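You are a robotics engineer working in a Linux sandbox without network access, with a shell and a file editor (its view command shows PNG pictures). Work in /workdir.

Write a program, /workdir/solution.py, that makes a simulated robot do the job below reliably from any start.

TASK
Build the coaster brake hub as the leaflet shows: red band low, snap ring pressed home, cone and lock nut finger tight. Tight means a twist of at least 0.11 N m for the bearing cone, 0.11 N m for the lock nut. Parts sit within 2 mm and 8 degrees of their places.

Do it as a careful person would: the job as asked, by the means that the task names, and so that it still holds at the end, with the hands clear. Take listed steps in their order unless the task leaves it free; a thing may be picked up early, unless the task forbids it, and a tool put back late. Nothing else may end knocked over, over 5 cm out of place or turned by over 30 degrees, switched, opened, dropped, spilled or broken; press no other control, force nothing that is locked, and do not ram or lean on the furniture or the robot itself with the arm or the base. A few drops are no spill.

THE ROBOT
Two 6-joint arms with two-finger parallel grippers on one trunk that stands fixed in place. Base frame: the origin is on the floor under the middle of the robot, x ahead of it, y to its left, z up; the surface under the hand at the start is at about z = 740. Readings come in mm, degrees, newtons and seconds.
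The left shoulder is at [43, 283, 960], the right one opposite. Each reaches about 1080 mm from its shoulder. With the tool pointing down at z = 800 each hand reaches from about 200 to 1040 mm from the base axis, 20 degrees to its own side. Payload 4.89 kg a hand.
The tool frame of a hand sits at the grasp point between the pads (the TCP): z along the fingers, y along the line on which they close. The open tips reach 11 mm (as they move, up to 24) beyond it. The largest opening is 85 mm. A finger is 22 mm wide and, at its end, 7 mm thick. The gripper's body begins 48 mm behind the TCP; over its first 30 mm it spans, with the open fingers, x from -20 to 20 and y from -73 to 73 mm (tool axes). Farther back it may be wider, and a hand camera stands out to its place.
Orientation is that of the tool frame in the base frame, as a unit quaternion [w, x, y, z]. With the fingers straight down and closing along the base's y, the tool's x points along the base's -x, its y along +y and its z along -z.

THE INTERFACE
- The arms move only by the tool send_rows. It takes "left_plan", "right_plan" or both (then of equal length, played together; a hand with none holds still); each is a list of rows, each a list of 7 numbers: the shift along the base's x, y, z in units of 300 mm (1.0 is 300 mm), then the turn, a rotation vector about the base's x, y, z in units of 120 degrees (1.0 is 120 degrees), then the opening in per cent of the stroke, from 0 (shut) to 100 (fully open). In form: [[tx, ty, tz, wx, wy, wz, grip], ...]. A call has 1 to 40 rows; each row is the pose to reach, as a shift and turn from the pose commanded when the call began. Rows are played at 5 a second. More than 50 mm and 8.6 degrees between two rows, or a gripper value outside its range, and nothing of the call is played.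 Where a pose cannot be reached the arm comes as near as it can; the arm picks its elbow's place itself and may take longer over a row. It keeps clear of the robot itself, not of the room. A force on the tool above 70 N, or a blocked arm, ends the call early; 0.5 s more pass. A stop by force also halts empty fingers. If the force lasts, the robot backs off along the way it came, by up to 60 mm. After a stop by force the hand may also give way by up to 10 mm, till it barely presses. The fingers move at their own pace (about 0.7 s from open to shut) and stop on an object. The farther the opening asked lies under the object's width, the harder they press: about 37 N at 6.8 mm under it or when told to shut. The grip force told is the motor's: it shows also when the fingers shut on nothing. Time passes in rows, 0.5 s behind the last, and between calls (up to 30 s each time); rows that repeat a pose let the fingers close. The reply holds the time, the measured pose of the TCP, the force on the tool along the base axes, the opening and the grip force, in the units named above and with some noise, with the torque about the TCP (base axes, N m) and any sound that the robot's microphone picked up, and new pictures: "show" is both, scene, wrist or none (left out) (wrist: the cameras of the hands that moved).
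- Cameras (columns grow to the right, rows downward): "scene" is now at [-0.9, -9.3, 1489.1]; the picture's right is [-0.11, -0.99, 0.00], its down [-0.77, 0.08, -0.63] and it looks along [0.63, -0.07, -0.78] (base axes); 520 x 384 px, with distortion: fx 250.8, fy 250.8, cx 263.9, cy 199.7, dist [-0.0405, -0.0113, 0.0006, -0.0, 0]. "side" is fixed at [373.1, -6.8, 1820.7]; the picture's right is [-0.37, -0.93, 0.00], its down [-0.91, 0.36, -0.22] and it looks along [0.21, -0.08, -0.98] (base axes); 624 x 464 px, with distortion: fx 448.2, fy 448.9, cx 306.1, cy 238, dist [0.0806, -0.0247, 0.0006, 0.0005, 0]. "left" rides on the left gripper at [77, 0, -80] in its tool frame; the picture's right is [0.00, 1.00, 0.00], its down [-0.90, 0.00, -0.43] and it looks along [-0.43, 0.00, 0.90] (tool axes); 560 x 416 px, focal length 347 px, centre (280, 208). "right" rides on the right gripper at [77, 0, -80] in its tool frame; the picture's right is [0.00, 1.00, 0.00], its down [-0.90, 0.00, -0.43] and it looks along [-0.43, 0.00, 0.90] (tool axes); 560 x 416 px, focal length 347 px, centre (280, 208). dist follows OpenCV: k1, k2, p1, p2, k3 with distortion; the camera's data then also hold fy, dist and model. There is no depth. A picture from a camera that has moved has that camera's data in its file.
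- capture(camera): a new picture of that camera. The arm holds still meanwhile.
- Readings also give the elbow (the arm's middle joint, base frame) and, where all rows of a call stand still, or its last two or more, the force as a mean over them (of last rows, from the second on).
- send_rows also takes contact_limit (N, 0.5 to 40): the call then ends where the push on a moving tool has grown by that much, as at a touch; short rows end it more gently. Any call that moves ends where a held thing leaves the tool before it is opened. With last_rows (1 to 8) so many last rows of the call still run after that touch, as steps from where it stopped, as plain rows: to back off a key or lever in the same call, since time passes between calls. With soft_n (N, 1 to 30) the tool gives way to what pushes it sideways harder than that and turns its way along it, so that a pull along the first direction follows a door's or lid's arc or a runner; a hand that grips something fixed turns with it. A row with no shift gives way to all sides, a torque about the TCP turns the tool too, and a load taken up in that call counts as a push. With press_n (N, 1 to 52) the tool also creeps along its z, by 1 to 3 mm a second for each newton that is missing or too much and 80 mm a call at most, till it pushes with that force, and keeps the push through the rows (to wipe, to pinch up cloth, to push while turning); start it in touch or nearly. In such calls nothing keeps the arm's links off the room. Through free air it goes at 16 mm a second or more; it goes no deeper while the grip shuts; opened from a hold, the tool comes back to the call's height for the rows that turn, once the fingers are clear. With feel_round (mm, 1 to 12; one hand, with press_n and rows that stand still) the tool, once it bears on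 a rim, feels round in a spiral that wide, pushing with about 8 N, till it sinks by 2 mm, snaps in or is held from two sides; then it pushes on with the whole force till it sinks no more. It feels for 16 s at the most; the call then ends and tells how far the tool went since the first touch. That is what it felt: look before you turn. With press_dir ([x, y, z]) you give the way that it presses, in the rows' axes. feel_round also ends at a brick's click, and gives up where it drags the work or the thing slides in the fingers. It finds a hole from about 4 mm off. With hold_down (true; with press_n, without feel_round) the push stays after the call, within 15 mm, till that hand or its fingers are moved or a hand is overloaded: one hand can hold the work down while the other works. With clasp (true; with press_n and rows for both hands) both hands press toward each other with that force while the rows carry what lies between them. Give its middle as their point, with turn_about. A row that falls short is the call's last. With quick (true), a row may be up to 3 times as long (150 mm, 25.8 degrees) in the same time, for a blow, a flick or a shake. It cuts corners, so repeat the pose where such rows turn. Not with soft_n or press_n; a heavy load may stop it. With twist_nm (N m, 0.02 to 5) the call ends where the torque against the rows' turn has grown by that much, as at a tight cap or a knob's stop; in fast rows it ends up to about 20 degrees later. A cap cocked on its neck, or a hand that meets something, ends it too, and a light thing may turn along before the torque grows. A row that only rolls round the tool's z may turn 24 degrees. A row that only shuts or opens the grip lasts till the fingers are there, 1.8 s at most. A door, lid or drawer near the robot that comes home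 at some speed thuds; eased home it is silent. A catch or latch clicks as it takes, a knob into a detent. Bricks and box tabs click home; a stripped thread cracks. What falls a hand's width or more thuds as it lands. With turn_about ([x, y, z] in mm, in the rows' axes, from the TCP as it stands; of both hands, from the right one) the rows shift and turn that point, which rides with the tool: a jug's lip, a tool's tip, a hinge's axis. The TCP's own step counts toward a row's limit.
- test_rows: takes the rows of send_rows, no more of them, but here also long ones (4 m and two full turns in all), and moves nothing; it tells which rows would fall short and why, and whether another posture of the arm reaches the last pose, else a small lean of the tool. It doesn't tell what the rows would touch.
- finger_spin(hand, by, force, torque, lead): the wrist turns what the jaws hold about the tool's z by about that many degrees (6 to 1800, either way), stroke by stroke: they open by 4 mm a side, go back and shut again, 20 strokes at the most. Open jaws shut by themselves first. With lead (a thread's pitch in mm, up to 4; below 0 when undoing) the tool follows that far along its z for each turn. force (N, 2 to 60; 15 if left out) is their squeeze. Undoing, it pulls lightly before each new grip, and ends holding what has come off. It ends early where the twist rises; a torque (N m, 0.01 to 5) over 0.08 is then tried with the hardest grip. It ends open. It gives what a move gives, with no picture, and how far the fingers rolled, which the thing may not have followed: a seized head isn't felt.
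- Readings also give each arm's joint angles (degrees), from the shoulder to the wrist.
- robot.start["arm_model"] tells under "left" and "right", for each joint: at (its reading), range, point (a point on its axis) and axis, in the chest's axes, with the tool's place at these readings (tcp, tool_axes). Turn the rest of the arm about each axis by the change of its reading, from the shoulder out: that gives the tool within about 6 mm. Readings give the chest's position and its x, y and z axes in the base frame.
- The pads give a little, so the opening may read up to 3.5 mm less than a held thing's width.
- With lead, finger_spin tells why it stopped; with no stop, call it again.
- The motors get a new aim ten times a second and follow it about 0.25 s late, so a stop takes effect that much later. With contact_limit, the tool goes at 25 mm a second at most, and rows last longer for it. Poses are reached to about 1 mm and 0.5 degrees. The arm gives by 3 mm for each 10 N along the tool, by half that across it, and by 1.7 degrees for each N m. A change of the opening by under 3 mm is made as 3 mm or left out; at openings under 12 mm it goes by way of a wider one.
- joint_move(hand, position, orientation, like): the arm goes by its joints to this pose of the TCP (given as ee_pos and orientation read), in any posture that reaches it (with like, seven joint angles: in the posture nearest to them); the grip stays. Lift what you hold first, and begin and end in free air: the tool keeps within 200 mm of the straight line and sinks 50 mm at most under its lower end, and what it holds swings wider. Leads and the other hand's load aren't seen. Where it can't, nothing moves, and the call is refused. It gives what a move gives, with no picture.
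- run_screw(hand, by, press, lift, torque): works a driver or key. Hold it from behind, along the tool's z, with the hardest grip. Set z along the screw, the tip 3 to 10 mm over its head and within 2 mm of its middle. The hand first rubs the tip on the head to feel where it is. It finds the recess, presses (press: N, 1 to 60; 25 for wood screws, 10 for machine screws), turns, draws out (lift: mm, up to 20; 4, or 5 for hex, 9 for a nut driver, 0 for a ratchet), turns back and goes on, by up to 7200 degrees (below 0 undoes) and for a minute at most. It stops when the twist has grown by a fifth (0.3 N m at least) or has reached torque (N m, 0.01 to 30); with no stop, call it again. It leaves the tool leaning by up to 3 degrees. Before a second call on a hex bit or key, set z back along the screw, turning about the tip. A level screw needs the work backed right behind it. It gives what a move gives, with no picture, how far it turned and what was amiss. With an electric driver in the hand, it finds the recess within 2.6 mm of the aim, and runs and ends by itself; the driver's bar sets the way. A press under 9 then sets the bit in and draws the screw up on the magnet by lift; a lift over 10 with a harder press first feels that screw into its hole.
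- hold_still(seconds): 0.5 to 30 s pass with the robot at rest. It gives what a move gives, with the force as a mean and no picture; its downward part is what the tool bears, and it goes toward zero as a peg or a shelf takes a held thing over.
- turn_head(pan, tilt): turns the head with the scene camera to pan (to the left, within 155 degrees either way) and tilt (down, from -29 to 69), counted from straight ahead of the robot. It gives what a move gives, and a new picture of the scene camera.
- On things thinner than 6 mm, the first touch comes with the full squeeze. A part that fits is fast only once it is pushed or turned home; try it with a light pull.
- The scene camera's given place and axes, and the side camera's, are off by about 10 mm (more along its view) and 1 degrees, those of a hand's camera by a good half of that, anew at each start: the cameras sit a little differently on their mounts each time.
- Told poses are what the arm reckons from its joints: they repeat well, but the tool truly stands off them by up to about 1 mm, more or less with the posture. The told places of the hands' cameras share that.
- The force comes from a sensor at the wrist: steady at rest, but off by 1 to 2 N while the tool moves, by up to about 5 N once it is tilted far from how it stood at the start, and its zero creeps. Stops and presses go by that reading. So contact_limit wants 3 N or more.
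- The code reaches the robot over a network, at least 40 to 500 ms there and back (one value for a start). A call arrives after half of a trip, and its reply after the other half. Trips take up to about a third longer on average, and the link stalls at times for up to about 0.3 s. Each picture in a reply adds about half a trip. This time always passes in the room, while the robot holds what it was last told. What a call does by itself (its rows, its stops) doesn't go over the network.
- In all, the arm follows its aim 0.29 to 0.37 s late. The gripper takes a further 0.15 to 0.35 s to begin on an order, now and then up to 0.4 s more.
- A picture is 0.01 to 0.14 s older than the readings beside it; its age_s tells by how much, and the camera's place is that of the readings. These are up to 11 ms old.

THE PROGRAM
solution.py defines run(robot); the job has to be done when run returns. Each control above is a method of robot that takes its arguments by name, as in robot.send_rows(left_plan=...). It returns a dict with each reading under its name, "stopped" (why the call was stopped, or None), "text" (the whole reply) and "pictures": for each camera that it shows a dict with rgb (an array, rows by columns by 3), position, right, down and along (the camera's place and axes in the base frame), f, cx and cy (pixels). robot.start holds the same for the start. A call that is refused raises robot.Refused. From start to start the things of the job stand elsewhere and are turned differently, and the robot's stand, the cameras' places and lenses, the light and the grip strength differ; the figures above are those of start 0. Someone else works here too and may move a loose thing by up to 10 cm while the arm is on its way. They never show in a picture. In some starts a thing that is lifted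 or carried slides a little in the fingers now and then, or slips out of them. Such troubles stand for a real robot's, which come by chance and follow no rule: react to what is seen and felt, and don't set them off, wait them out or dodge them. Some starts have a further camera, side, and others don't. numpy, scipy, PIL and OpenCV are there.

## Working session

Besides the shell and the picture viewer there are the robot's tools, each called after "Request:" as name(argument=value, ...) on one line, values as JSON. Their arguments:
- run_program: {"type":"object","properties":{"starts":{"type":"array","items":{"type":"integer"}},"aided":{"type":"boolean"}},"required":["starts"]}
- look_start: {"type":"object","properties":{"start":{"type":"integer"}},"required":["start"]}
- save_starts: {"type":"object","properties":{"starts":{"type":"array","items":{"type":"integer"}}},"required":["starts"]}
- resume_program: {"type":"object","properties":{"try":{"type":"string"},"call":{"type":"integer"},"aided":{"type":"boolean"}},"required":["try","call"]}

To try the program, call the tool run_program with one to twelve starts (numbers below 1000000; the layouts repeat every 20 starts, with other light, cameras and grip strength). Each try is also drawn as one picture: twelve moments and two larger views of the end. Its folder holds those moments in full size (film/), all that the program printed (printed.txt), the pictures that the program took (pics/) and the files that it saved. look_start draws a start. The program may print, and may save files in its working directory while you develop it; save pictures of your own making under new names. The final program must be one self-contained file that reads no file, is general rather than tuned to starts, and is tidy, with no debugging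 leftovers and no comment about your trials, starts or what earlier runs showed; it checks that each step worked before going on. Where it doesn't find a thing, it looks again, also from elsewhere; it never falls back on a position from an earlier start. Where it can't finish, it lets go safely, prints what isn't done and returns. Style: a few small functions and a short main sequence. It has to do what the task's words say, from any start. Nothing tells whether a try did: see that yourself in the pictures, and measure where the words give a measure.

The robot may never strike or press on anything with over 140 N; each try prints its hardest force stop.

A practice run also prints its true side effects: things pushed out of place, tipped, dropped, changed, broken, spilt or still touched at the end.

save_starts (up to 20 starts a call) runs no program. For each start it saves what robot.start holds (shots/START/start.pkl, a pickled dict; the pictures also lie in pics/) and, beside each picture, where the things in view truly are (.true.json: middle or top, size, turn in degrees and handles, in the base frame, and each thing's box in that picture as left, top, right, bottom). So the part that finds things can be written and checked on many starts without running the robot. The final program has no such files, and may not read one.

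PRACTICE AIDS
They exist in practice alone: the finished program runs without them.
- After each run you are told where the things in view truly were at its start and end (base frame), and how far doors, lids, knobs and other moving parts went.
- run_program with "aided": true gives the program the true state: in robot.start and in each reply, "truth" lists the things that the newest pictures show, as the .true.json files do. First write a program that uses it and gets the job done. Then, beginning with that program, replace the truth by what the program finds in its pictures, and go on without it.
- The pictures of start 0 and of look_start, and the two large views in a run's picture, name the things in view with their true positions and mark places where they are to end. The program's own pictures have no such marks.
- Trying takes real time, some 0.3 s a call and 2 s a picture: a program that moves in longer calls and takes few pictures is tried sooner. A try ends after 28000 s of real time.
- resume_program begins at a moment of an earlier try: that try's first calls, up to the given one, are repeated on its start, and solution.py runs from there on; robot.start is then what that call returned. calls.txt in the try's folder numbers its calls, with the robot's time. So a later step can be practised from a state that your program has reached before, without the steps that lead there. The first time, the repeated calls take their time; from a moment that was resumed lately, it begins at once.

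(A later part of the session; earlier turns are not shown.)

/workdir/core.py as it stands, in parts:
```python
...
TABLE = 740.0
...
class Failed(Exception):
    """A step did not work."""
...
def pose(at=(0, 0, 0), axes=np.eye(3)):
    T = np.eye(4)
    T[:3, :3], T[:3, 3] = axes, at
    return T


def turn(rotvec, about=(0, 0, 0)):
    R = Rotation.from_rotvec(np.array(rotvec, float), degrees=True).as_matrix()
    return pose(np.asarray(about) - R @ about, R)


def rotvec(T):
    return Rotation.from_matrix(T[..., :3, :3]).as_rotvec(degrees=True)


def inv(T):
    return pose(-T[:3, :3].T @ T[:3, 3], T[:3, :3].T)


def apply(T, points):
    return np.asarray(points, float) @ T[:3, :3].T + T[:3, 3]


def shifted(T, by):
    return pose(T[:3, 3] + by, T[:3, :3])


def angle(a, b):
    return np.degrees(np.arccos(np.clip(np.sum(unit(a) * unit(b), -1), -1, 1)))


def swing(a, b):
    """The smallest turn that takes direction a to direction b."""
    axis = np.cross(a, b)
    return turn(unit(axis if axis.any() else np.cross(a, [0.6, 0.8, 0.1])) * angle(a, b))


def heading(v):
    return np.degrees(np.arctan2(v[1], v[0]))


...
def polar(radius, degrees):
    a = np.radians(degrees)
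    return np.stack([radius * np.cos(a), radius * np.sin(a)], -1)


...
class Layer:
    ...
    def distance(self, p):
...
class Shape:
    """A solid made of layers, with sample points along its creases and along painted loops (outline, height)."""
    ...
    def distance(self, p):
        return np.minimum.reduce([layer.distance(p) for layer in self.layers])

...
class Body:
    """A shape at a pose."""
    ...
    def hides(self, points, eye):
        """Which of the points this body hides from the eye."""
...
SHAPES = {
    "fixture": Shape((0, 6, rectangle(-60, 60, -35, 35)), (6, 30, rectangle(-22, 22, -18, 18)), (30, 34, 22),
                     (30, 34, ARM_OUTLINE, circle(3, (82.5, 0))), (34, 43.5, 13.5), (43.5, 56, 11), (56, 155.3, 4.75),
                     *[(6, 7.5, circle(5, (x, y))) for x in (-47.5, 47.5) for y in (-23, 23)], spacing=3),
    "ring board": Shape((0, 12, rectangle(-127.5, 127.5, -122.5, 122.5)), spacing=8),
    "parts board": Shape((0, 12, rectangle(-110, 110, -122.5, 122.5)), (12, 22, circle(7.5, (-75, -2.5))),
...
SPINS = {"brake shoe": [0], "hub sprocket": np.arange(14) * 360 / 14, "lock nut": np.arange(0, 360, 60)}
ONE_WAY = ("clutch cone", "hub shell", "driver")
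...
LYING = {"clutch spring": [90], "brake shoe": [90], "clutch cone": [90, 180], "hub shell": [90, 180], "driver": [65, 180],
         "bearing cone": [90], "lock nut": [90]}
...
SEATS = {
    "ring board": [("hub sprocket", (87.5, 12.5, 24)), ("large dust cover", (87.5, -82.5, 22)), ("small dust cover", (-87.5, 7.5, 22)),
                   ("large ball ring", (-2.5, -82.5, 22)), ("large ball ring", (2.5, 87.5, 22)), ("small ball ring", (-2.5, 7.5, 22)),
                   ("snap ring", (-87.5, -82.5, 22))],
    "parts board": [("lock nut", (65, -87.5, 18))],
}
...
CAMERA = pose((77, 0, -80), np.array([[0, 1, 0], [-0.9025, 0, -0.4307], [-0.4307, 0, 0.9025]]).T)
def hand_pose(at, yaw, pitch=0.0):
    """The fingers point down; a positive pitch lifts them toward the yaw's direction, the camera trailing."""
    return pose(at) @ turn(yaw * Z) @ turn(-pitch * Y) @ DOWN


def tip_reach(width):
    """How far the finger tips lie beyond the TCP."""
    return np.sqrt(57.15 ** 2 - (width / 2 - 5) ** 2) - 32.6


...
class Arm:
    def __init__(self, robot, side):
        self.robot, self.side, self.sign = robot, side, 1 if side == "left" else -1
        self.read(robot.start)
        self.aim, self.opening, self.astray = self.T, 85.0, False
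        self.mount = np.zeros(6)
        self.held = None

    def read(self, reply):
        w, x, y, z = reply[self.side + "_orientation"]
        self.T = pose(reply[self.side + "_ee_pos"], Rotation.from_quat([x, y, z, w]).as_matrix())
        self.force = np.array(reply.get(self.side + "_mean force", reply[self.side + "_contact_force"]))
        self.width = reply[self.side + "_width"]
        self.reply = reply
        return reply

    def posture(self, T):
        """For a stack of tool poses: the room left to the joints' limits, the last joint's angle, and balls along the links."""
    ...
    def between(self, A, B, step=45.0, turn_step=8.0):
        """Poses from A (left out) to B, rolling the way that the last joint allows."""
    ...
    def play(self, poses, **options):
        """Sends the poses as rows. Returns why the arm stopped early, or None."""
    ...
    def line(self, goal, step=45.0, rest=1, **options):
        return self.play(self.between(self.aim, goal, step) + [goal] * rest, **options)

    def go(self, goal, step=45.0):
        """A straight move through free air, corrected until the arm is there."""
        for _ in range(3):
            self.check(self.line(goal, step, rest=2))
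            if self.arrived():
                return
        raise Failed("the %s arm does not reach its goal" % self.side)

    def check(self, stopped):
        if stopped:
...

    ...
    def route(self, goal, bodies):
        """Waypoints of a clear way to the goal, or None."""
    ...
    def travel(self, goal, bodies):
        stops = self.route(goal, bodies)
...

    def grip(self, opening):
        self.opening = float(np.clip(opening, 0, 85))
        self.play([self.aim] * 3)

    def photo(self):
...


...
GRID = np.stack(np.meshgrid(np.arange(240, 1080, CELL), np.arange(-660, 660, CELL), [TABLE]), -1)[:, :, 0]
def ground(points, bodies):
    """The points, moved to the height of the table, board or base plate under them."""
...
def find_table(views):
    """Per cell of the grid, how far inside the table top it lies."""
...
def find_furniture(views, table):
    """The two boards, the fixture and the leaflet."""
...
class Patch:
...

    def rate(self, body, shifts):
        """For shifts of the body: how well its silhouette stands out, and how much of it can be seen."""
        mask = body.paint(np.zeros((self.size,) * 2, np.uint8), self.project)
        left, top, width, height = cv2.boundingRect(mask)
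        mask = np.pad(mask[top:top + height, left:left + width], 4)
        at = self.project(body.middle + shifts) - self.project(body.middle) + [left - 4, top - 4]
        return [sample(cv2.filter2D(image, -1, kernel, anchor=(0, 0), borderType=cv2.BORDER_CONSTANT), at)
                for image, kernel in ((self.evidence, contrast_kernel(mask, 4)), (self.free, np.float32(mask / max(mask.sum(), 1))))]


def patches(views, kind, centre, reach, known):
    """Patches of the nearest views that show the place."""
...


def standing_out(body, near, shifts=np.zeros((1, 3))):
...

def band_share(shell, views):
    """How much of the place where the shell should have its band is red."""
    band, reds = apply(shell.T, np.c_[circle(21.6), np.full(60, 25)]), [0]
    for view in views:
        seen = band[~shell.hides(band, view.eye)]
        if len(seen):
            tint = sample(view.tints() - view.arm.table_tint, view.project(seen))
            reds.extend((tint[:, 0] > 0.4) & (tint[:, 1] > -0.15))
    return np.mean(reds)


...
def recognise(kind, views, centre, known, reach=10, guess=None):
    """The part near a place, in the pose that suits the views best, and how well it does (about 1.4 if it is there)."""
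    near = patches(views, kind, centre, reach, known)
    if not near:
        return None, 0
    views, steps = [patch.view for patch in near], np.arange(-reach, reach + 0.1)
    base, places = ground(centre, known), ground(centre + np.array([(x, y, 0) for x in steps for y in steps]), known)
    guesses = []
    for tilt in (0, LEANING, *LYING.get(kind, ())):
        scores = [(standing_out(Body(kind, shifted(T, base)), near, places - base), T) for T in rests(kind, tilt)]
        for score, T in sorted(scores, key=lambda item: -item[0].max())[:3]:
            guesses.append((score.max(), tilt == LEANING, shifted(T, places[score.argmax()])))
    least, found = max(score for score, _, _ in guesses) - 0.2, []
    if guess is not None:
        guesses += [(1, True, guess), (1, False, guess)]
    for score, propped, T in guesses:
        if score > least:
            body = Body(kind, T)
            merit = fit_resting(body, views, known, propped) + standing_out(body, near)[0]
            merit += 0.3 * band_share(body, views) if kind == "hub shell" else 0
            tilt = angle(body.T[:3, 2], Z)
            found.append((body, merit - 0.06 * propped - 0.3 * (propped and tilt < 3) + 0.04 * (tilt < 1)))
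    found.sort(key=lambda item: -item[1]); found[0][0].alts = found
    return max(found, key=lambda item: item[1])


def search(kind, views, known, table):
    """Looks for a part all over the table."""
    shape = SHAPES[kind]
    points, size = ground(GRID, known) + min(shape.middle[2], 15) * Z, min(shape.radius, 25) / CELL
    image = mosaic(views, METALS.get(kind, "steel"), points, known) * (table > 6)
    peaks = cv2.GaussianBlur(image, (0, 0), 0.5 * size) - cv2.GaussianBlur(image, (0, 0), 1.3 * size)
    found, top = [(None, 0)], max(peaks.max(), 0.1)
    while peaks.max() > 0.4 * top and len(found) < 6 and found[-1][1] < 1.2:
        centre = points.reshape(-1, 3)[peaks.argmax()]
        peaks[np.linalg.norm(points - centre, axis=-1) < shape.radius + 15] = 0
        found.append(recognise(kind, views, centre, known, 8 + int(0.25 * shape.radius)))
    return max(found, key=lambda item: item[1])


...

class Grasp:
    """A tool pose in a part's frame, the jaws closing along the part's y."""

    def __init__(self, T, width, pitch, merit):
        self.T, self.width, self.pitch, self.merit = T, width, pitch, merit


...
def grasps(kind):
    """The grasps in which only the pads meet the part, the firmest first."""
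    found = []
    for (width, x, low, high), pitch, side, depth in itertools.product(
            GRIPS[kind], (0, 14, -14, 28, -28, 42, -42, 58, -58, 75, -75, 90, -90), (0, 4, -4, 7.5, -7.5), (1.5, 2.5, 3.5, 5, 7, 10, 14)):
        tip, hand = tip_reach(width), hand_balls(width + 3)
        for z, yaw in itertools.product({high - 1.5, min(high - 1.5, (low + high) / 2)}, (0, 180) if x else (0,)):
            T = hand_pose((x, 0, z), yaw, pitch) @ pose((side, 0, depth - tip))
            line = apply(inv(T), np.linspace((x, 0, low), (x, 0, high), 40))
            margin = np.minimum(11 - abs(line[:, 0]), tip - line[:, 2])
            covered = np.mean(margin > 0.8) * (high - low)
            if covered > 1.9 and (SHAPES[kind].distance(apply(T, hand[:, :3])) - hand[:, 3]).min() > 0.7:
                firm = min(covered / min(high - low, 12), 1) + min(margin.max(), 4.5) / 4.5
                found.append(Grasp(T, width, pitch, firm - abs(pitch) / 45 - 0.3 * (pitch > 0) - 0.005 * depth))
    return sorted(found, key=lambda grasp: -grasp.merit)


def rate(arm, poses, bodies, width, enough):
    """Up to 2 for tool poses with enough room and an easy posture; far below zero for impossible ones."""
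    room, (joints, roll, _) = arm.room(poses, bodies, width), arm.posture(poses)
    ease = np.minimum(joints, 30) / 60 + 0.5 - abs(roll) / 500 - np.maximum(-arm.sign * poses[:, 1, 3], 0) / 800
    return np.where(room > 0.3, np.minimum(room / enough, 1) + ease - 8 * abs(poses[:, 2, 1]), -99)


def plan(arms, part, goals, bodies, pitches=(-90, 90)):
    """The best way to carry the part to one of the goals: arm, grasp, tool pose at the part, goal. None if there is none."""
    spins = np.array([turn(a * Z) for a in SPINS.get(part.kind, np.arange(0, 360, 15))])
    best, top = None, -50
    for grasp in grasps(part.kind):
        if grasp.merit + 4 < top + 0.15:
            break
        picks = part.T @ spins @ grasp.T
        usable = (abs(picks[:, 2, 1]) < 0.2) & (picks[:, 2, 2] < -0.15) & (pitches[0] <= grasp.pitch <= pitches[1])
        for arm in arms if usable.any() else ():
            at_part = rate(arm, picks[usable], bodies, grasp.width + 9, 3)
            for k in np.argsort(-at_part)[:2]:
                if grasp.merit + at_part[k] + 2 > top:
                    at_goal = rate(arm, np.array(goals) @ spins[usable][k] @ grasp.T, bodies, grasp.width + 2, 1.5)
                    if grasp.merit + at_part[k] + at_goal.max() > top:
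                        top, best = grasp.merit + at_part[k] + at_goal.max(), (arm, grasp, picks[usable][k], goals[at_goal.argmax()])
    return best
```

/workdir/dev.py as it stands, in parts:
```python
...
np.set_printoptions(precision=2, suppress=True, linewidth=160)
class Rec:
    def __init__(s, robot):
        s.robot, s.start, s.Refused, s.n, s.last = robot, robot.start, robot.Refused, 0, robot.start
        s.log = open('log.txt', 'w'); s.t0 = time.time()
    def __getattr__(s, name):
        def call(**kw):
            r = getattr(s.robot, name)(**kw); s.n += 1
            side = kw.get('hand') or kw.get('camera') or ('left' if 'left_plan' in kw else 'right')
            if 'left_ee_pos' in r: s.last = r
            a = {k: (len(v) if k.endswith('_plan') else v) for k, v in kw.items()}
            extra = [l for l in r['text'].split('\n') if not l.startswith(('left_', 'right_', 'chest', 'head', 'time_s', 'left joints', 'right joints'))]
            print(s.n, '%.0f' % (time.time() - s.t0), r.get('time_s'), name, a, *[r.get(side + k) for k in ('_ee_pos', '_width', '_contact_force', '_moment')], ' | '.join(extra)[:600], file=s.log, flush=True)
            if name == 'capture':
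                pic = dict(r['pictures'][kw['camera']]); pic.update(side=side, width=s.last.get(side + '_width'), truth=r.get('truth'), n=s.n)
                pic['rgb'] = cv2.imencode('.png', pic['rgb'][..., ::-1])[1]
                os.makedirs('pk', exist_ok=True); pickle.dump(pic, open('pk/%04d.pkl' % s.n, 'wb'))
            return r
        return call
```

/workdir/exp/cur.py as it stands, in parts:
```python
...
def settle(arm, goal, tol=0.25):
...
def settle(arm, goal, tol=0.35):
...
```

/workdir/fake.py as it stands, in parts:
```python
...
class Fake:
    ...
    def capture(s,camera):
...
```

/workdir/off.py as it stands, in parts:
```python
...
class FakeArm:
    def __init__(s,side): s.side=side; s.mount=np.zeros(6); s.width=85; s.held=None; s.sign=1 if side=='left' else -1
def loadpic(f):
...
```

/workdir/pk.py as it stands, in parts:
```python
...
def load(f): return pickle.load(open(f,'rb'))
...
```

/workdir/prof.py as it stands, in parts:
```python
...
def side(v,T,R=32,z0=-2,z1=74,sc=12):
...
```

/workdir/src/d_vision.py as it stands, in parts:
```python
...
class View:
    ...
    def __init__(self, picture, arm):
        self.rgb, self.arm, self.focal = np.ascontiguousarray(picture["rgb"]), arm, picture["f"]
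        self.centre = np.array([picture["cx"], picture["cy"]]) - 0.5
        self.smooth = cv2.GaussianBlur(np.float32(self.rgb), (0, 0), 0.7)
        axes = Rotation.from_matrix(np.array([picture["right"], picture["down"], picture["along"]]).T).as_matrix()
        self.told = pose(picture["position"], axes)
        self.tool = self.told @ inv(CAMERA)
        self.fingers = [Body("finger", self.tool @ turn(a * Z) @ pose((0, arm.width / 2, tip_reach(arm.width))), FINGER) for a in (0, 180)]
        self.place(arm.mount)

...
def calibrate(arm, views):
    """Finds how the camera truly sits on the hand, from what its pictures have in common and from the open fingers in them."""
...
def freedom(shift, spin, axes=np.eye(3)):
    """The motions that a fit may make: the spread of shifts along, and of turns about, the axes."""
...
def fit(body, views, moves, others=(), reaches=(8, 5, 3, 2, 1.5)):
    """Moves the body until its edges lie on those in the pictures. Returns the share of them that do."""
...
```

```bash
cd /workdir && cat > build.py <<'E'
"""python3 build.py -> final (lines ending in #dev dropped); build.py dev [extra.py] -> with logging"""
import sys,glob
src=''.join(open(f).read() for f in sorted(glob.glob('/workdir/src/*.py'))).rstrip()+'\n'
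open('/workdir/core.py','w').write(src+open('/workdir/dev.py').read())
if len(sys.argv)>1: src+=open('/workdir/dev.py').read()+''.join(open(f).read() for f in sys.argv[2:])
else: src=''.join(l for l in src.splitlines(True) if not l.rstrip().endswith('#dev'))
open('/workdir/solution.py','w').write(src)
compile(src,'solution.py','exec')
E
python3 - <<'E'
s=open('src/e_find.py').read()
s=s.replace("    found.sort(key=lambda item: -item[1]); found[0][0].alts = found\n","    found.sort(key=lambda item: -item[1]); found[0][0].alts = found  #dev\n")
s=s.replace('''def band_share(''','''def missing(body, views, known):
    """Whether the views show the body's place well, and the body not in it."""
    near = patches(views, body.kind, body.middle, 3, known)
    shifts = np.array([(x, y, 0) for x in range(-3, 4) for y in range(-3, 4)])
    seen = sum(patch.rate(body, shifts)[1][24] for patch in near)
    body.last = (seen, standing_out(body, near, shifts).max() if near else 0)  #dev
    return seen > 0.7 and standing_out(body, near, shifts).max() < 0.2


def band_share(''')
s=s.replace('''def search(kind''','''def fit_spin(body, views, known, spins):
    """Turns the body about its axis by the one of the spins that suits the views best."""
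    trials = [Body(body.kind, body.T @ turn(spin * Z)) for spin in spins]
    shares = [fit(trial, views, freedom([0.5, 0.5, 0.5], [0, 0, 4], body.T[:3, :3]), known, (3, 2, 1.5)) for trial in trials]
    note('   spins', np.array(shares), np.array([heading(t.T[:3, 0]) for t in trials]).round())  #dev
    body.T = trials[np.argmax(shares)].T


def search(kind''')
open('src/e_find.py','w').write(s)

s=open('src/c_arm.py').read()
s=s.replace('''        self.read(robot.start)
        self.aim, self.opening, self.astray = self.T, 85.0, False
        self.mount = np.zeros(6)
        self.held = None
''','''        self.mount, self.bias, self.table_tint = np.zeros(6), np.zeros(3), None
        self.read(robot.start)
        self.aim, self.opening, self.astray, self.held = self.T, 85.0, False, None
''')
s=s.replace('''pose(reply[self.side + "_ee_pos"], Rot''','''pose(self.bias + reply[self.side + "_ee_pos"], Rot''')
s=s.replace('''    def grip(self, opening):''','''    def settle(self, goal):
        """Brings the tool closer over the goal than a plain move does."""
        for _ in range(6):
            miss = (self.T - goal)[:3, 3] * [1, 1, 0]
            if np.linalg.norm(miss) < 0.35:
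                break
            self.check(self.line(shifted(self.aim, -0.7 * miss)))
        note('   settle', _, (self.T - goal)[:3, 3])  #dev

    def sink(self, height, step=4.0, push=8):
        """Goes straight down to the height, or till it touches. Returns how far above that height it is."""
        stopped = self.line(shifted(self.aim, (height - self.T[2, 3]) * Z), step, contact_limit=push)
        if stopped and "left the tool" in stopped:
            self.check(stopped)
        note('   sink', (stopped or '')[30:70], '%.1f' % (self.T[2, 3] - height), self.force)  #dev
        return self.T[2, 3] - height

    def rise(self, by, step=12.0):
        """Goes straight up with empty fingers."""
        goal = shifted(self.aim, by * Z)
        if self.line(goal, step):
            self.go(goal, step)

    def grip(self, opening):''')
open('src/c_arm.py','w').write(s)

s=open('src/d_vision.py').read()
s=s.replace('''self.told = pose(picture["position"], axes)''','''self.told = pose(arm.bias + picture["position"], axes)''')
open('src/d_vision.py','w').write(s)
s=open('off.py').read()
s=s.replace("s.mount=np.zeros(6);","s.mount=np.zeros(6); s.bias=np.zeros(3);")
open('off.py','w').write(s)
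s=open('dev.py').read()
s=s.replace("class Rec:","REC = []\ndef note(*a): print(*(['[%d]' % REC[0].n] if REC else []), *a, flush=True)\nclass Rec:").replace("s.t0 = time.time()","s.t0 = time.time(); REC.append(s)")
s+='''def true_state(bench, kind):
    ts = bench.arms[0].robot.robot.capture(camera='scene').get('truth') if bench.arms[0].robot.start.get('truth') else None
    if ts is not None: bench.arms[0].robot.n += 1
    return [(t['centre'], t['yaw'], t['tilt'], t['foot_top_z']) for t in ts or [] if t['name'] == kind]
def dump(bench, tag):
    d = dict(bench.__dict__); os.makedirs('st', exist_ok=True)
    d['arms'] = [{k: v for k, v in a.__dict__.items() if k not in ('robot', 'reply', 'held')} for a in bench.arms]
    for k in ('furniture', 'loose', 'built'): d[k] = [(b.kind, b.T) for b in d[k]]
    d['fixture'] = bench.fixture.T
    pickle.dump(d, open('st/%s_%04d.pkl' % (tag, REC[0].n), 'wb'))
def restore(bench, f):
    d = pickle.load(open(f, 'rb'))
    for a, x in zip(bench.arms, d.pop('arms')): a.__dict__.update(x)
    for k in ('furniture', 'loose', 'built'): d[k] = [Body(*b) for b in d[k]]
    d['fixture'] = next(b for b in d['furniture'] if b.kind == 'fixture')
    bench.__dict__.update(d)
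'''
open('dev.py','w').write(s)

s=open('src/f_plan.py').read()
s=s.replace("(0, 14, -14, 28, -28, 42, -42, 58, -58, 75, -75, 90, -90), (0, 4, -4, 7.5, -7.5), (1.5, 2.5, 3.5, 5, 7, 10, 14)):",
 "np.r_[0, PITCHES, -PITCHES], (0, 4, -4, 7.5, -7.5), (1.5, 2.5, 3.5, 5, 7, 10, 14)):")
s=s.replace("class Grasp:","PITCHES = np.array([14, 28, 42, 52, 64, 77, 90, 135])\n\n\nclass Grasp:")
s=s.replace("def __init__(self, T, width, pitch, merit):\n        self.T, self.width, self.pitch, self.merit = T, width, pitch, merit",
 "def __init__(self, T, width, pitch, side, merit):\n        self.T, self.width, self.pitch, self.side, self.merit = T, width, pitch, side, merit")
s=s.replace("Grasp(T, width, pitch, firm","Grasp(T, width, pitch, side, firm")
s=s[:s.index('def rate(')]+'''def rate(arm, poses, bodies, width, enough):
    """Up to 2 for tool poses with enough room, also on the way up, and an easy posture; far below zero for impossible ones."""
    skew = abs(poses[:, 2, 1])
    room = np.where((skew < min(skew.min() + 0.03, 0.3)) & (poses[:, 2, 2] < -0.15), 40.0, 0)
    for height in (0, 15, 45):
        fine = room > 0.3
        if fine.any():
            room[fine] = np.minimum(room[fine], arm.room(pose(height * Z) @ poses[fine], bodies, width))
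    joints, roll, _ = arm.posture(poses)
    ease = np.minimum(joints, 30) / 60 + 0.5 - abs(roll) / 500 - np.maximum(-arm.sign * poses[:, 1, 3], 0) / 800
    return np.where(room > 0.3, np.minimum(room / enough, 1) + ease - 8 * skew, -99)


class Way:
    """How an arm is to carry a part: the grasp, the part's pose in the tool frame, and its poses at the start and the goal."""

    def __init__(self, arm, grasp, held, start, goal):
        self.arm, self.grasp, self.held, self.start, self.goal = arm, grasp, held, start, goal


def plan(arms, part, goals, bodies, allowed=lambda grasp: True):
    """The best way to carry the part to one of the goals, or None."""
    spins = np.array([turn(a * Z) for a in SPINS.get(part.kind, np.arange(0, 360, 15))])
    starts = [part.T]
    if part.kind not in ONE_WAY and part.T[2, 2] < 0.5:
        starts.append(part.T @ turn(180 * X, part.shape.middle))
    if len(spins) == 24 and part.T[2, 2] < 0.999:
        starts = [T @ turn(heading(T[2, :2]) * Z) for T in starts]
    best, top = None, -50
    for grasp in filter(allowed, grasps(part.kind)):
        if grasp.merit + 4 < top + 0.15:
            break
        for arm, start in itertools.product(arms, starts):
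            at_start = grasp.merit + rate(arm, start @ spins @ grasp.T, bodies, grasp.width + 9, 4)
            for k in np.argsort(-at_start)[:2]:
                if at_start[k] + 2 > top:
                    merit = at_start[k] + rate(arm, np.array(goals) @ spins[k] @ grasp.T, bodies, grasp.width + 2, 1.5)
                    if merit.max() > top:
                        top, best = merit.max(), Way(arm, grasp, inv(spins[k] @ grasp.T), start, goals[merit.argmax()])
    return best
'''
open('src/f_plan.py','w').write(s)
E
cat > src/g_bench.py <<'E'


# ---------------------------------------------------------------- looking and fetching

# Hand poses from which an arm sees its side of the table: x, y, yaw (both mirrored for the right arm) and pitch.
OVERVIEW = [(440, 430, 0, -10), (420, 120, 0, -12), (590, 50, 20, -12), (600, 230, 85, -5), (560, 300, -30, 20),
            (600, 330, -90, 0), (640, 490, -15, -15), (800, 420, 10, -15), (790, 230, -50, -5), (740, 80, 15, -8)]
AXLE_TOP = TABLE + SHAPES["fixture"].high[2]


def view_pose(target, distance, yaw, pitch):
    """The hand pose that has the target a little above the middle of its picture."""
    T = hand_pose((0, 0, 0), yaw, pitch)
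    camera = T @ CAMERA @ turn(4 * X)
    return shifted(T, target - distance * camera[:3, 2] - camera[:3, 3])


class Bench:
    """The two arms, and what is known about the things in front of them."""

    def __init__(self, robot):
        self.arms = [Arm(robot, side) for side in ("left", "right")]
        self.furniture, self.loose, self.built = [], [], []
        self.fixture = self.table = None

    def bodies(self, but=None):
        return [body for body in self.furniture + self.loose + self.built if body is not but]

    def park(self, but=None):
        for arm in self.arms:
            home = hand_pose((380, 560 * arm.sign, 1100), 0)
            if arm is not but and np.linalg.norm(arm.aim - home) > 5:
                arm.travel(home, self.bodies())

    def overview(self, arm, height=1045):
        self.park(but=arm)
        arm.grip(85)
        views = []
        for x, y, yaw, pitch in OVERVIEW:
            goal = hand_pose((x, y * arm.sign, height), yaw * arm.sign, pitch)
            if arm.room([goal], self.bodies())[0] > 10:
                arm.travel(goal, self.bodies())
                views.append(arm.photo())
        return views

    def look(self, arm, target, count=2, distance=190, pitches=(-25, -10, 5), lowest=830):
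        """Pictures of a place from directions that differ, with nothing in between."""
        self.park(but=arm)
        bodies, views = self.bodies(), []
        poses = [view_pose(target, distance + back, yaw, pitch) for back in (0, 35, 80) for pitch in pitches for yaw in range(-120, 121, 30)]
        poses = [T for T, gap in zip(poses, arm.room(poses, bodies)) if gap > 10 and T[2, 3] > lowest + 20]
        eyes = np.array([(T @ CAMERA)[:3, 3] for T in poses]).reshape(-1, 3)
        around = target + np.c_[polar(12, np.arange(0, 360, 60)), np.zeros(6)]
        others = [body for body in bodies if body.distance(target[None])[0] > 12]
        hidden = np.array([sum(body.hides(around, eye).mean() for body in others) for eye in eyes])
        for _ in range(count):
            spread = np.min([angle(eyes - target, view.eye - target) for view in views], 0) if views else -angle(eyes - target, Z) / 2
            effort = np.array([np.linalg.norm(rotvec(T @ inv(arm.aim))) for T in poses])
            merit = 1.5 * np.minimum(spread, 30) - effort / 6 - np.linalg.norm(eyes - target, axis=1) / 4 - 60 * hidden
            goal = next((poses[k] for k in np.argsort(-merit)[:8] if arm.route(poses[k], bodies)), None)
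            if goal is None:
                raise Failed("the %s arm finds no place to look from" % arm.side)
            arm.travel(goal, bodies)
            views.append(arm.photo())
        return views

    def survey(self):
        """Calibrates the cameras, finds everything, and brings both arms to agree on where the axle is."""
        views = []
        for arm in self.arms:
            views.append(self.overview(arm))
            calibrate(arm, views[-1])
        self.take_stock(views[0] + views[1])
        for arm, far in zip(self.arms[::-1], views[::-1]):
            near = self.look(arm, self.fixture.T[:3, 3] + 80 * Z, 5, 170, (-20, 0, 20))
            r = calibrate(arm, far + near)  #dev
            calibrate(arm, far + near) if 0 else None
            seen = Body("fixture", self.fixture.T)
            share = fit(seen, near, freedom([3, 3, 3], [0, 0, 1]), self.loose)
            if share < 0.25:
                raise Failed("the axle is not to be seen clearly")
            arm.bias = (self.fixture.T - seen.T)[:3, 3]
            arm.aim, arm.T = shifted(arm.aim, arm.bias), shifted(arm.T, arm.bias)
            note(arm.side, '%.2f' % r, arm.mount); note('  fixture %.2f' % share, seen.T[:3, 3], 'bias', arm.bias)  #dev

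    def take_stock(self, views):
        """Finds the boards and all parts that are not built in yet."""
        self.table = find_table(views)
        ring_board, parts_board, fixture, leaflet = find_furniture(views, self.table)
        self.fixture = self.fixture or fixture
        self.furniture, self.loose = [ring_board, parts_board, self.fixture, leaflet], []
        wanted = [step.kind for step in STEPS[len(self.built):]]
        for board in (ring_board, parts_board):
            for kind, seat in SEATS[board.kind]:
                part = Body(kind, board.T @ pose(seat))
                if kind in wanted and not missing(part, views, self.bodies()):
                    wanted.remove(kind)
                    self.loose.append(part)
                note('  seat', kind, np.array(getattr(part, 'last', 0)))  #dev
        for kind in sorted(wanted, key=lambda kind: -SHAPES[kind].radius):
            part, merit = search(kind, views, self.bodies(), self.table)
            if merit > 0.85:
                self.loose.append(part)
                note('  found', kind, '%.2f' % merit, part.middle, 'tilt %.0f' % angle(part.T[:3, 2], Z))  #dev

    def nearer_arm(self, point):
        return self.arms[0] if point[1] > 30 else self.arms[1]

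    def inspect(self, part):
        """Takes a close look at a part and its neighbours."""
        views = self.look(self.nearer_arm(part.middle), part.middle)
        found, merit = recognise(part.kind, views, part.middle, self.bodies(but=part), guess=part.T)
        note('  inspect %.2f' % merit, found.middle, found.middle - part.middle, 'tilt %.1f' % angle(found.T[:3, 2], Z), 'yaw %.0f' % heading(found.T[:3, 0]), ['%.2f/%d' % (m, angle(b.T[:3, 2], Z)) for b, m in found.alts[1:5]])  #dev
        if merit < 0.8:
            raise Failed("the %s is no longer where it was" % part.kind)
        part.T = found.T
        if part.kind == "hub sprocket":
            fit_spin(part, views, self.bodies(but=part), SPINS[part.kind])
        for other in self.loose:
            if other is not part and np.linalg.norm(other.middle - part.middle) < 130 and missing(other, views, self.bodies(but=other)):
                raise Failed("the %s is no longer where it was" % other.kind)
        return views

    def free_spots(self, near):
        """Places on the table or a board with much room around them."""
        spots = ground(GRID[::13, ::13][(self.table[::13, ::13] > 70)], self.furniture)
        spots = spots[(abs(spots[:, 0] - 560) < 190) & (abs(spots[:, 1]) < 480)]
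        rims = spots[:, None] + np.c_[polar(40, np.arange(0, 360, 30)), np.zeros(12)]
        spots = spots[(ground(rims, self.furniture)[..., 2] == spots[:, 2:]).all(1)]
        standing = self.loose + self.built + self.furniture[2:]
        room = np.min([body.distance(spots + 8 * Z) for body in standing] + [self.furniture[1].distance(spots + 16 * Z) * 10], 0)
        merit, chosen = np.where(room > 35, np.minimum(room, 110) - np.linalg.norm(spots - near, axis=1) / 10, -999), []
        while len(chosen) < 4 and merit.max() > -999:
            chosen.append(spots[merit.argmax()])
            merit[np.linalg.norm(spots - chosen[-1], axis=1) < 90] = -999
        return chosen

    def way_to_stand(self, part):
        """A way to stand a part up on a free spot or, failing that, to lay it down there with its top toward the robot."""
        def on_spots(turns):
            return [shifted(T, spot - apply(T, part.shape.middle) * [1, 1, 0] - apply(T, part.shape.points)[:, 2].min() * Z)
                    for spot in spots for T in turns]

        spots = self.free_spots(part.middle)
        spins = [turn(a * Z) for a in ((0, 180) if part.kind == "brake shoe" else range(0, 360, 15))]
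        yaws = [turn(a * Z) for a in range(0, 360, 30)]
        facing = [turn(a * Z) for a in (150, 180, 210)]
        lying = [turn(-heading(part.T[:3, 2]) * Z) @ pose(axes=part.T[:3, :3])]
        if part.T[2, 2] < -0.5:
            lying = [turn(LYING[part.kind][0] * Y) @ spin for spin in spins]
        for turns in (yaws, [yaw @ turn(13 * Y) @ spin for yaw in yaws for spin in spins], [yaw @ T for yaw in facing for T in lying]):
            way = spots and plan(self.arms, part, on_spots(turns), self.bodies(but=part))
            if way:
                return way
        raise Failed("the %s cannot be gripped where it is" % part.kind)

    def pick(self, part, way, views):
        arm, grasp, others = way.arm, way.grasp, self.bodies(but=part)
        note('  plan', arm.side, 'pitch', grasp.pitch, 'side', grasp.side, 'held', way.held[:3, 3], 'yaws %.0f %.0f' % (heading(-(way.start @ inv(way.held))[:3, 0]), heading(-(way.goal @ inv(way.held))[:3, 0])), 'tilts %.0f %.0f' % tuple(angle((T @ inv(way.held))[:3, 2], -Z) for T in (way.start, way.goal)), way.goal[:3, 3])  #dev
        self.park(but=arm)
        arm.grip(grasp.width + 9)
        part.T = way.start
        arm.travel(shifted(part.T @ inv(way.held), 40 * Z), self.bodies())
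        view = arm.photo()
        if missing(part, [view], others):
            raise Failed("the %s is no longer where it was" % part.kind)
        share = fit(part, [view], freedom([0.7, 0.7, 0], [0, 0, 1]), others, (5, 3, 2, 1.5))
        note('  hover %.2f' % share, np.array(part.last), (part.T - way.start)[:3, 3])  #dev
        goal = part.T @ inv(way.held)
        arm.go(shifted(goal, 25 * Z))
        if arm.sink(goal[2, 3]) > 1.5:
            raise Failed("the fingers meet something beside the %s" % part.kind)
        at = arm.T
        arm.grip(0)
        arm.opening = grasp.width - 8
        note('  grip', arm.width, (at - goal)[:3, 3], arm.force)  #dev
        if abs(arm.width - grasp.width) > 3.5:
            raise Failed("the %s is not between the fingers" % part.kind)
        arm.held = Body(part.kind, inv(at) @ part.T)
        arm.held.T = shifted(arm.held.T, (way.held - arm.held.T)[1, 3] * Y)
        self.loose.remove(part)
        arm.check(arm.line(shifted(arm.aim, 40 * Z), 4, contact_limit=25))

    def see_held(self, arm):
        """Measures how the part sits between the fingers now."""
        view = arm.photo()
        axes, start = view.tool[:3, :3], view.tool @ arm.held.T
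        pivot = apply(view.tool, (tip_reach(arm.width) - 4) * Z)
        trials = []
        for x, z, lean in itertools.product((0, -2.5, 2.5), (0, 2.5, 5), (0, -8, 8)):
            part = Body(arm.held.kind, pose(axes @ [x, 0, z]) @ turn(lean * axes[:, 1], pivot) @ start)
            share = fit(part, [view], freedom([1, 0.5, 1], [0.3, 2, 0.3], axes))
            trials.append((share - 0.05 * bool(x or z or lean), part.T))
        share, T = max(trials, key=lambda trial: trial[0])
        note('  in hand %.2f (%.2f)' % (share, trials[0][0]), (T - start)[:3, 3] @ axes, rotvec(T @ inv(start)) @ axes, 'width', arm.width)  #dev
        arm.held.T = inv(view.tool) @ T
        return view

    def let_go(self, arm, T):
        """Opens the fingers and draws them up. Returns the part, taken to be at T."""
        part, arm.held = Body(arm.held.kind, T), None
        arm.grip(arm.width + 8)
        arm.rise(15, 4)
        arm.rise(30)
        return part

    def set_down(self, arm, goal):
        arm.travel(shifted(goal @ inv(arm.held.T), 25 * Z), self.bodies())
        self.see_held(arm)
        tool = goal @ inv(arm.held.T)
        arm.go(shifted(tool, 6 * Z), 10)
        arm.sink(tool[2, 3] - 2, 1, 4)
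        rest = goal if goal[2, 2] < 0.9 else pose(goal[:3, 3]) @ swing(goal[:3, 2], Z) @ pose(axes=goal[:3, :3])
        self.loose.append(self.let_go(arm, rest))

    def fetch(self, kind, goals, allowed):
        """Takes up a part of that kind so that it can go to one of the goals, standing it up first if need be."""
        for _ in range(5):
            parts = [part for part in self.loose if part.kind == kind]
            if not parts:
                raise Failed("no %s is to be seen" % kind)
            part = max(parts, key=lambda part: part.T[2, 2])
            views = self.inspect(part)
            way = plan(self.arms, part, goals, self.bodies(but=part), allowed) if part.T[2, 2] > 0.9 else None
            if way:
                self.pick(part, way, views)
                return way
            way = self.way_to_stand(part)
            self.pick(part, way, views)
            self.set_down(way.arm, way.goal)
        raise Failed("the %s does not stay upright" % kind)
E
cat > src/h_job.py <<'E'


# ---------------------------------------------------------------- building

def over_axle(bench, way, seat, outward=0.0):
    """Carries the part over the axle and measures it. Returns the tool pose that has it upright on its seat."""
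    arm = way.arm
    arm.travel(shifted(seat @ inv(arm.held.T), (AXLE_TOP + 7 - seat[2, 3]) * Z + outward * seat[:3, 0]), bench.bodies())
    view = bench.see_held(arm)
    F = Body('fixture', bench.fixture.T, Shape((125, 155.3, 4.75), spacing=1)); s = fit(F, [view], freedom([1, 1, 0], [0, 0, 0]), [Body(arm.held.kind, view.tool @ arm.held.T)] + bench.built, (4, 3, 2, 1.5))  #dev
    note('  axle %.2f' % s, (F.T - bench.fixture.T)[:3, 3])  #dev
    return seat @ inv(arm.held.T)


def lower(arm, tool, mouth, slack=1.3):
    """Lowers the held part till the tool is at that pose, lining it up again where its tight fit begins."""
    top = tool[2, 3] + AXLE_TOP + 3 - (tool @ arm.held.T)[2, 3]
    arm.go(shifted(tool, (top - tool[2, 3]) * Z), 10)
    for height in sorted({min(tool[2, 3] + mouth, top), tool[2, 3]}, reverse=True):
        if height > top - 1:
            continue
        arm.settle(tool)
        for spiral in (1.5, 3, 0):
            beyond = 1.0 * (height == tool[2, 3])
            if arm.sink(height - beyond) < slack + beyond:
                break
            if not spiral:
                raise Failed("the %s does not go down" % arm.held.kind)
            r = arm.play([arm.aim] * 2, press_n=4, feel_round=spiral, press_dir=[0, 0, -1])
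            note('   feel', str(r)[30:80], (arm.T - tool)[:3, 3], arm.force)  #dev
            if arm.T[2, 3] - height < slack:
                break


def slide_on(bench, way, step, seat):
    """For a part that the fingers can follow all the way to its seat."""
    lower(way.arm, over_axle(bench, way, seat), step.mouth)


def drop_in(bench, way, step, seat):
    """For a ring whose seat lies in a cup: it is let go just above."""
    arm = way.arm
    tool = shifted(over_axle(bench, way, seat), step.above * Z)
    arm.go(shifted(tool, (arm.aim[2, 3] - tool[2, 3]) * Z), 10)
    arm.sink(tool[2, 3] + step.mouth)
    arm.settle(tool)
    if arm.sink(tool[2, 3], 0.7, 4) > 1.3:
        raise Failed("the %s does not go down" % step.kind)


def lay_on(bench, way, step, seat):
    """A shoe goes down beside the brake cone, then in against it."""
    arm, outward = way.arm, seat[:3, 0]
    tool = over_axle(bench, way, seat, 6)
    arm.go(shifted(tool, 6 * outward + 25 * Z), 20)
    arm.go(shifted(tool, 2 * outward + 14 * Z), 4)
    arm.settle(shifted(tool, 2 * outward))
    arm.sink(tool[2, 3] + 2)
    r = arm.line(shifted(arm.aim, -4 * outward), 0.7, contact_limit=4)
    note('   in', bool(r), (arm.T - tool)[:3, 3], arm.force)  #dev
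    if abs(arm.sink(tool[2, 3] - 2, 0.7, 5) - 2) > 1.8:
        raise Failed("the brake shoe does not sit down")


def close_shoes(bench):
    """Pinches the two shoes together so that the shell can pass over them."""
    middle = bench.fixture.T @ pose((0, 0, 60))
    poses = np.array([middle @ hand_pose((0, 0, 0), yaw, pitch) @ pose((-4 * np.sign(pitch), 0, 5 - tip_reach(33)))
                      for pitch in (28, -28, 40, -40) for yaw in (0, 180, 15, 195, -15, 165)])
    merits = [rate(arm, poses, bench.bodies(), 44, 3) - np.arange(len(poses)) // 12 - (np.arange(len(poses)) % 6 > 1) / 2 for arm in bench.arms]
    arm, tool = bench.arms[np.max(merits, 1).argmax()], poses[np.max(merits, 0).argmax()]
    note('  pinch', arm.side, np.max(merits), np.max(merits, 0).argmax())  #dev
    bench.park(but=arm)
    arm.grip(46)
    arm.travel(shifted(tool, 30 * Z), bench.bodies())
    arm.sink(tool[2, 3])
    arm.settle(tool)
    arm.grip(31)
    note('  pinched', arm.width, arm.force)  #dev
    arm.grip(46)
    arm.rise(40)


def press_home(bench, arm, seat):
    """Presses the snap ring down with the finger tips until it snaps."""
    arm.grip(36.5)
    tool = hand_pose(seat[:3, 3] + (5 + tip_reach(36.5)) * Z, heading(-arm.aim[:3, 0]))
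    arm.go(shifted(tool, 2.5 * Z), 10)
    arm.settle(tool)
    arm.sink(tool[2, 3] - 2, 0.4, 4)
    for force in (15, 30, 42, 52):
        arm.play([arm.aim] * 10, press_n=force)
        note('   press', force, (arm.T - tool)[:3, 3], arm.force, arm.width, 'heard' in arm.reply['text'])  #dev
        if "snap" in arm.reply["text"] or "click" in arm.reply["text"]:
            arm.rise(40, 5)
            return
    arm.rise(40, 5)
    raise Failed("the snap ring does not snap")


def screw_down(bench, way, step, seat):
    """Slides the part down to where the thread takes it, and turns it finger tight."""
    arm = way.arm
    tool = over_axle(bench, way, seat)
    lower(arm, shifted(tool, step.mouth * Z), 99)
    arm.sink(tool[2, 3], 0.7, 6)
    for _ in range(6):
        reply = arm.read(arm.robot.finger_spin(hand=arm.side, by=1800, force=15, torque=0.2, lead=1.5))
        arm.aim, arm.opening, arm.astray = arm.T, arm.width, True
        note('   spin', (arm.T - tool)[:3, 3], reply['stopped'], [l for l in reply['text'].split('\n') if 'rolled' in l or 'heard' in l])  #dev
        if "torque asked" in str(reply["stopped"]):
            return
    raise Failed("the %s does not get tight" % step.kind)


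class Step:
    """A part, the height of its seat over the table, how it is put there, how far above the seat its tight fit begins,
    and how far above the seat it is let go."""

    def __init__(self, kind, height, put=slide_on, mouth=999, above=0):
        self.kind, self.height, self.put, self.mouth, self.above = kind, height, put, mouth, above


STEPS = [
    Step("large dust cover", 34, mouth=13),
    Step("large ball ring", 38, mouth=9),
    Step("clutch spring", 56),
    Step("brake shoe", 45, lay_on),
    Step("brake shoe", 45, lay_on),
    Step("clutch cone", 67, mouth=7),
    Step("hub shell", 38, mouth=33),
    Step("large ball ring", 104, drop_in, mouth=5, above=2.5),
    Step("driver", 83.5),
    Step("small dust cover", 113, mouth=13),
    Step("hub sprocket", 116, mouth=10),
    Step("snap ring", 119.5, drop_in, mouth=5, above=2),
    Step("small ball ring", 120.7, drop_in, mouth=5, above=2),
    Step("bearing cone", 126.5, screw_down, mouth=9),
    Step("lock nut", 137.7, screw_down, mouth=10),
]


def seats(bench, step):
    """The poses in which the part may end."""
    frame, yaws = bench.fixture.T, range(0, 360, 15)
    if step.kind == "brake shoe":
        taken = [part.T[:3, 0] @ frame[:3, 1] for part in bench.built if part.kind == step.kind]
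        yaws = [yaw for yaw in (90, -90) if all(yaw * side < 0 for side in taken)]
    if step.kind == "hub sprocket":
        driver = next(part for part in bench.built if part.kind == "driver")
        yaws = heading((inv(frame) @ driver.T)[:3, 0]) + np.array([0, 120, 240])
    return [frame @ pose(step.height * Z) @ turn(yaw * Z) for yaw in yaws]


def check_seat(bench, arm, part):
    views = bench.look(arm, part.middle, 2, 160, (-5, 10, 25))
    seen = Body(part.kind, part.T)
    if part.kind == "driver":
        fit_spin(seen, views, bench.bodies(part), range(0, 120, 10))
        part.T = part.T @ turn(heading((inv(part.T) @ seen.T)[:3, 0]) * Z)
    share = fit(seen, views, freedom([1.5, 1.5, 2], [4, 4, 4]), bench.bodies(part))
    note('  seated %.2f' % share, seen.middle - part.middle, rotvec(seen.T @ inv(part.T)), true_state(bench, part.kind))  #dev


def install(bench, step):
    screwed = step.put is screw_down
    if step.kind == "hub shell":
        close_shoes(bench)
    goals = [shifted(seat, step.above * Z) for seat in seats(bench, step)]
    way = bench.fetch(step.kind, goals, lambda grasp: grasp.pitch == grasp.side == 0 if screwed else abs(grasp.pitch) < 45)
    seat = shifted(way.goal, -step.above * Z)
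    step.put(bench, way, step, seat)
    bench.built.append(bench.let_go(way.arm, seat))
    if step.kind == "snap ring":
        press_home(bench, way.arm, seat)
    check_seat(bench, way.arm, bench.built[-1])


def recover(bench):
    """Frees the hands and finds everything anew."""
    for arm in bench.arms:
        if arm.held:
            raise Failed("giving up")
        arm.grip(min(arm.width + 6, 85))
        arm.rise(max(30, 930 - arm.aim[2, 3]) if arm.aim[2, 3] < 1000 else 0)
    bench.take_stock(bench.overview(bench.arms[0]) + bench.overview(bench.arms[1]))


def run(robot):
    robot = Rec(robot)  #dev
    bench = Bench(robot)
    bench.survey()
    finish(bench)


def finish(bench):
    troubles = 0
    while len(bench.built) < len(STEPS) and troubles < 4:
        step = STEPS[len(bench.built)]
        dump(bench, '%02d' % len(bench.built)); note('STEP', len(bench.built), step.kind, 't=%.0f' % bench.arms[1].reply['time_s'])  #dev
        try:
            install(bench, step)
        except Failed as trouble:
            print("Trouble:", trouble)
            troubles += 1
            recover(bench)
    bench.park()
E
sed -i '/calibrate(arm, far + near) if 0 else None/d; s/            r = calibrate(arm, far + near)  #dev/            calibrate(arm, far + near)/; s/note(arm.side, .%.2f. % r, arm.mount)/note(arm.side, 0, arm.mount)/' src/g_bench.py
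python3 build.py dev && cat > t14.py <<'E'
from off import *
import sys
class R0: start=pickle.load(open('shots/0/start.pkl','rb'))
for s in map(int,sys.argv[1:]):
    B=Bench(R0); W=[Body(*b) for b in pickle.load(open(f'/tmp/world{s}.pkl','rb'))]; B.furniture,B.loose,B.fixture=W[:4],W[4:],W[2]
    B.table=find_table(survey(s)); out=[]
    for step in STEPS:
        part=max([p for p in B.loose if p.kind==step.kind],key=lambda p:p.T[2,2]); screwed=step.put is screw_down; t=time.time(); txt=''
        goals=[shifted(x,step.above*Z) for x in seats(B,step)]
        try:
          for k in range(4):
            way=plan(B.arms,part,goals,B.bodies(part),lambda g:g.pitch==g.side==0 if screwed else abs(g.pitch)<45) if part.T[2,2]>0.9 else None
            if way: break
            way=B.way_to_stand(part); g=way.goal; txt+='<%s%d tilt %d->%d tool %d/%d>'%(way.arm.side[0],way.grasp.pitch,angle(part.T[:3,2],Z),angle(g[:3,2],Z),*[angle((T@inv(way.held))[:3,2],-Z) for T in (way.start,g)])
            part.T=g if g[2,2]<0.9 else pose(g[:3,3])@swing(g[:3,2],Z)@pose(axes=g[:3,:3])
          out.append(txt+'%s%d'%(way.arm.side[0],way.grasp.pitch)+('(%.0fs)'%(time.time()-t) if time.time()-t>8 else '')); part.T=shifted(way.goal,-step.above*Z)
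        except Failed as e: out.append(txt+'FAIL '+step.kind); part.T=seats(B,step)[0]
        B.loose.remove(part); B.built.append(part)
    print(s,' '.join(out),flush=True)
E
export OMP_NUM_THREADS=1 OPENBLAS_NUM_THREADS=1; time (timeout 550 python3 t14.py 20 21 22 23 24 25 26 27 28 29 > /tmp/a.txt 2>&1 & timeout 550 python3 t14.py 30 31 32 33 34 35 36 37 38 39 > /tmp/b.txt 2>&1; wait); cat /tmp/a.txt /tmp/b.txt
```

```text
20 r-28(13s) r-28(30s) r-28(11s) r-14 r14 r-28(11s) r0 r0(17s) r0 l0 r0 l0 r0(20s) r0 r0
21 l-28(14s) l-28(27s) r-28 r14 r-14 r0(12s) r0 l0 <l28 tilt 65->0 tool 37/28>r0 l0 l0 l0 l0(16s) r0 r0
22 l-28(12s) l-28(26s) <r14 tilt 89->0 tool 76/14>r-28 r-14 r-28 r-28(12s) l0 l0 l0 l0 l0 l0 l0(11s) r0 r0
23 r-28(14s) l-28(31s) r-28(11s) r14 r-14 r-28(10s) r0 l0(14s) r0 l0 l0 l0 l0(20s) r0 r0
24 l-28(14s) l-28(21s) <r14 tilt 89->0 tool 76/14>r-28(11s) r14 r-14 <r28 tilt 89->0 tool 62/28>l-28(14s) r0 l0 r0 l0 l0 l0 l0(11s) r0 r0
30 l-28(17s) l-28(22s) l-28(13s) l-14 <r28 tilt 89->0 tool 62/28>r-14(17s) l-28(12s) l0 l0 r0 l0 l0 l0 l0(10s) r0 r0
31 r-28(13s) r-28(28s) r-28 r-28 l-14 r-28(11s) r0 r0(18s) r0 l0 r0 r0 r0(20s) r0 r0
32 l-28(12s) l-28(24s) r-28(13s) r-28 r14 r-28(13s) r0 l0 r0 l0 l0 l0 l0(13s) r0 r0
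33 l-28(14s) l-28(27s) l-28(11s) r-28 FAIL brake shoe r-28(10s) r0 l0 r0 l0 l0 l0 l0(17s) r0 r0
34 l-28(14s) l-28(25s) r-28(11s) r-28 r-14 r-28 r0 l0(9s) r0 l0 l0 l0 l0(16s) r0 r0
real	9m10.035s
user	17m27.406s
sys	0m2.224s
```

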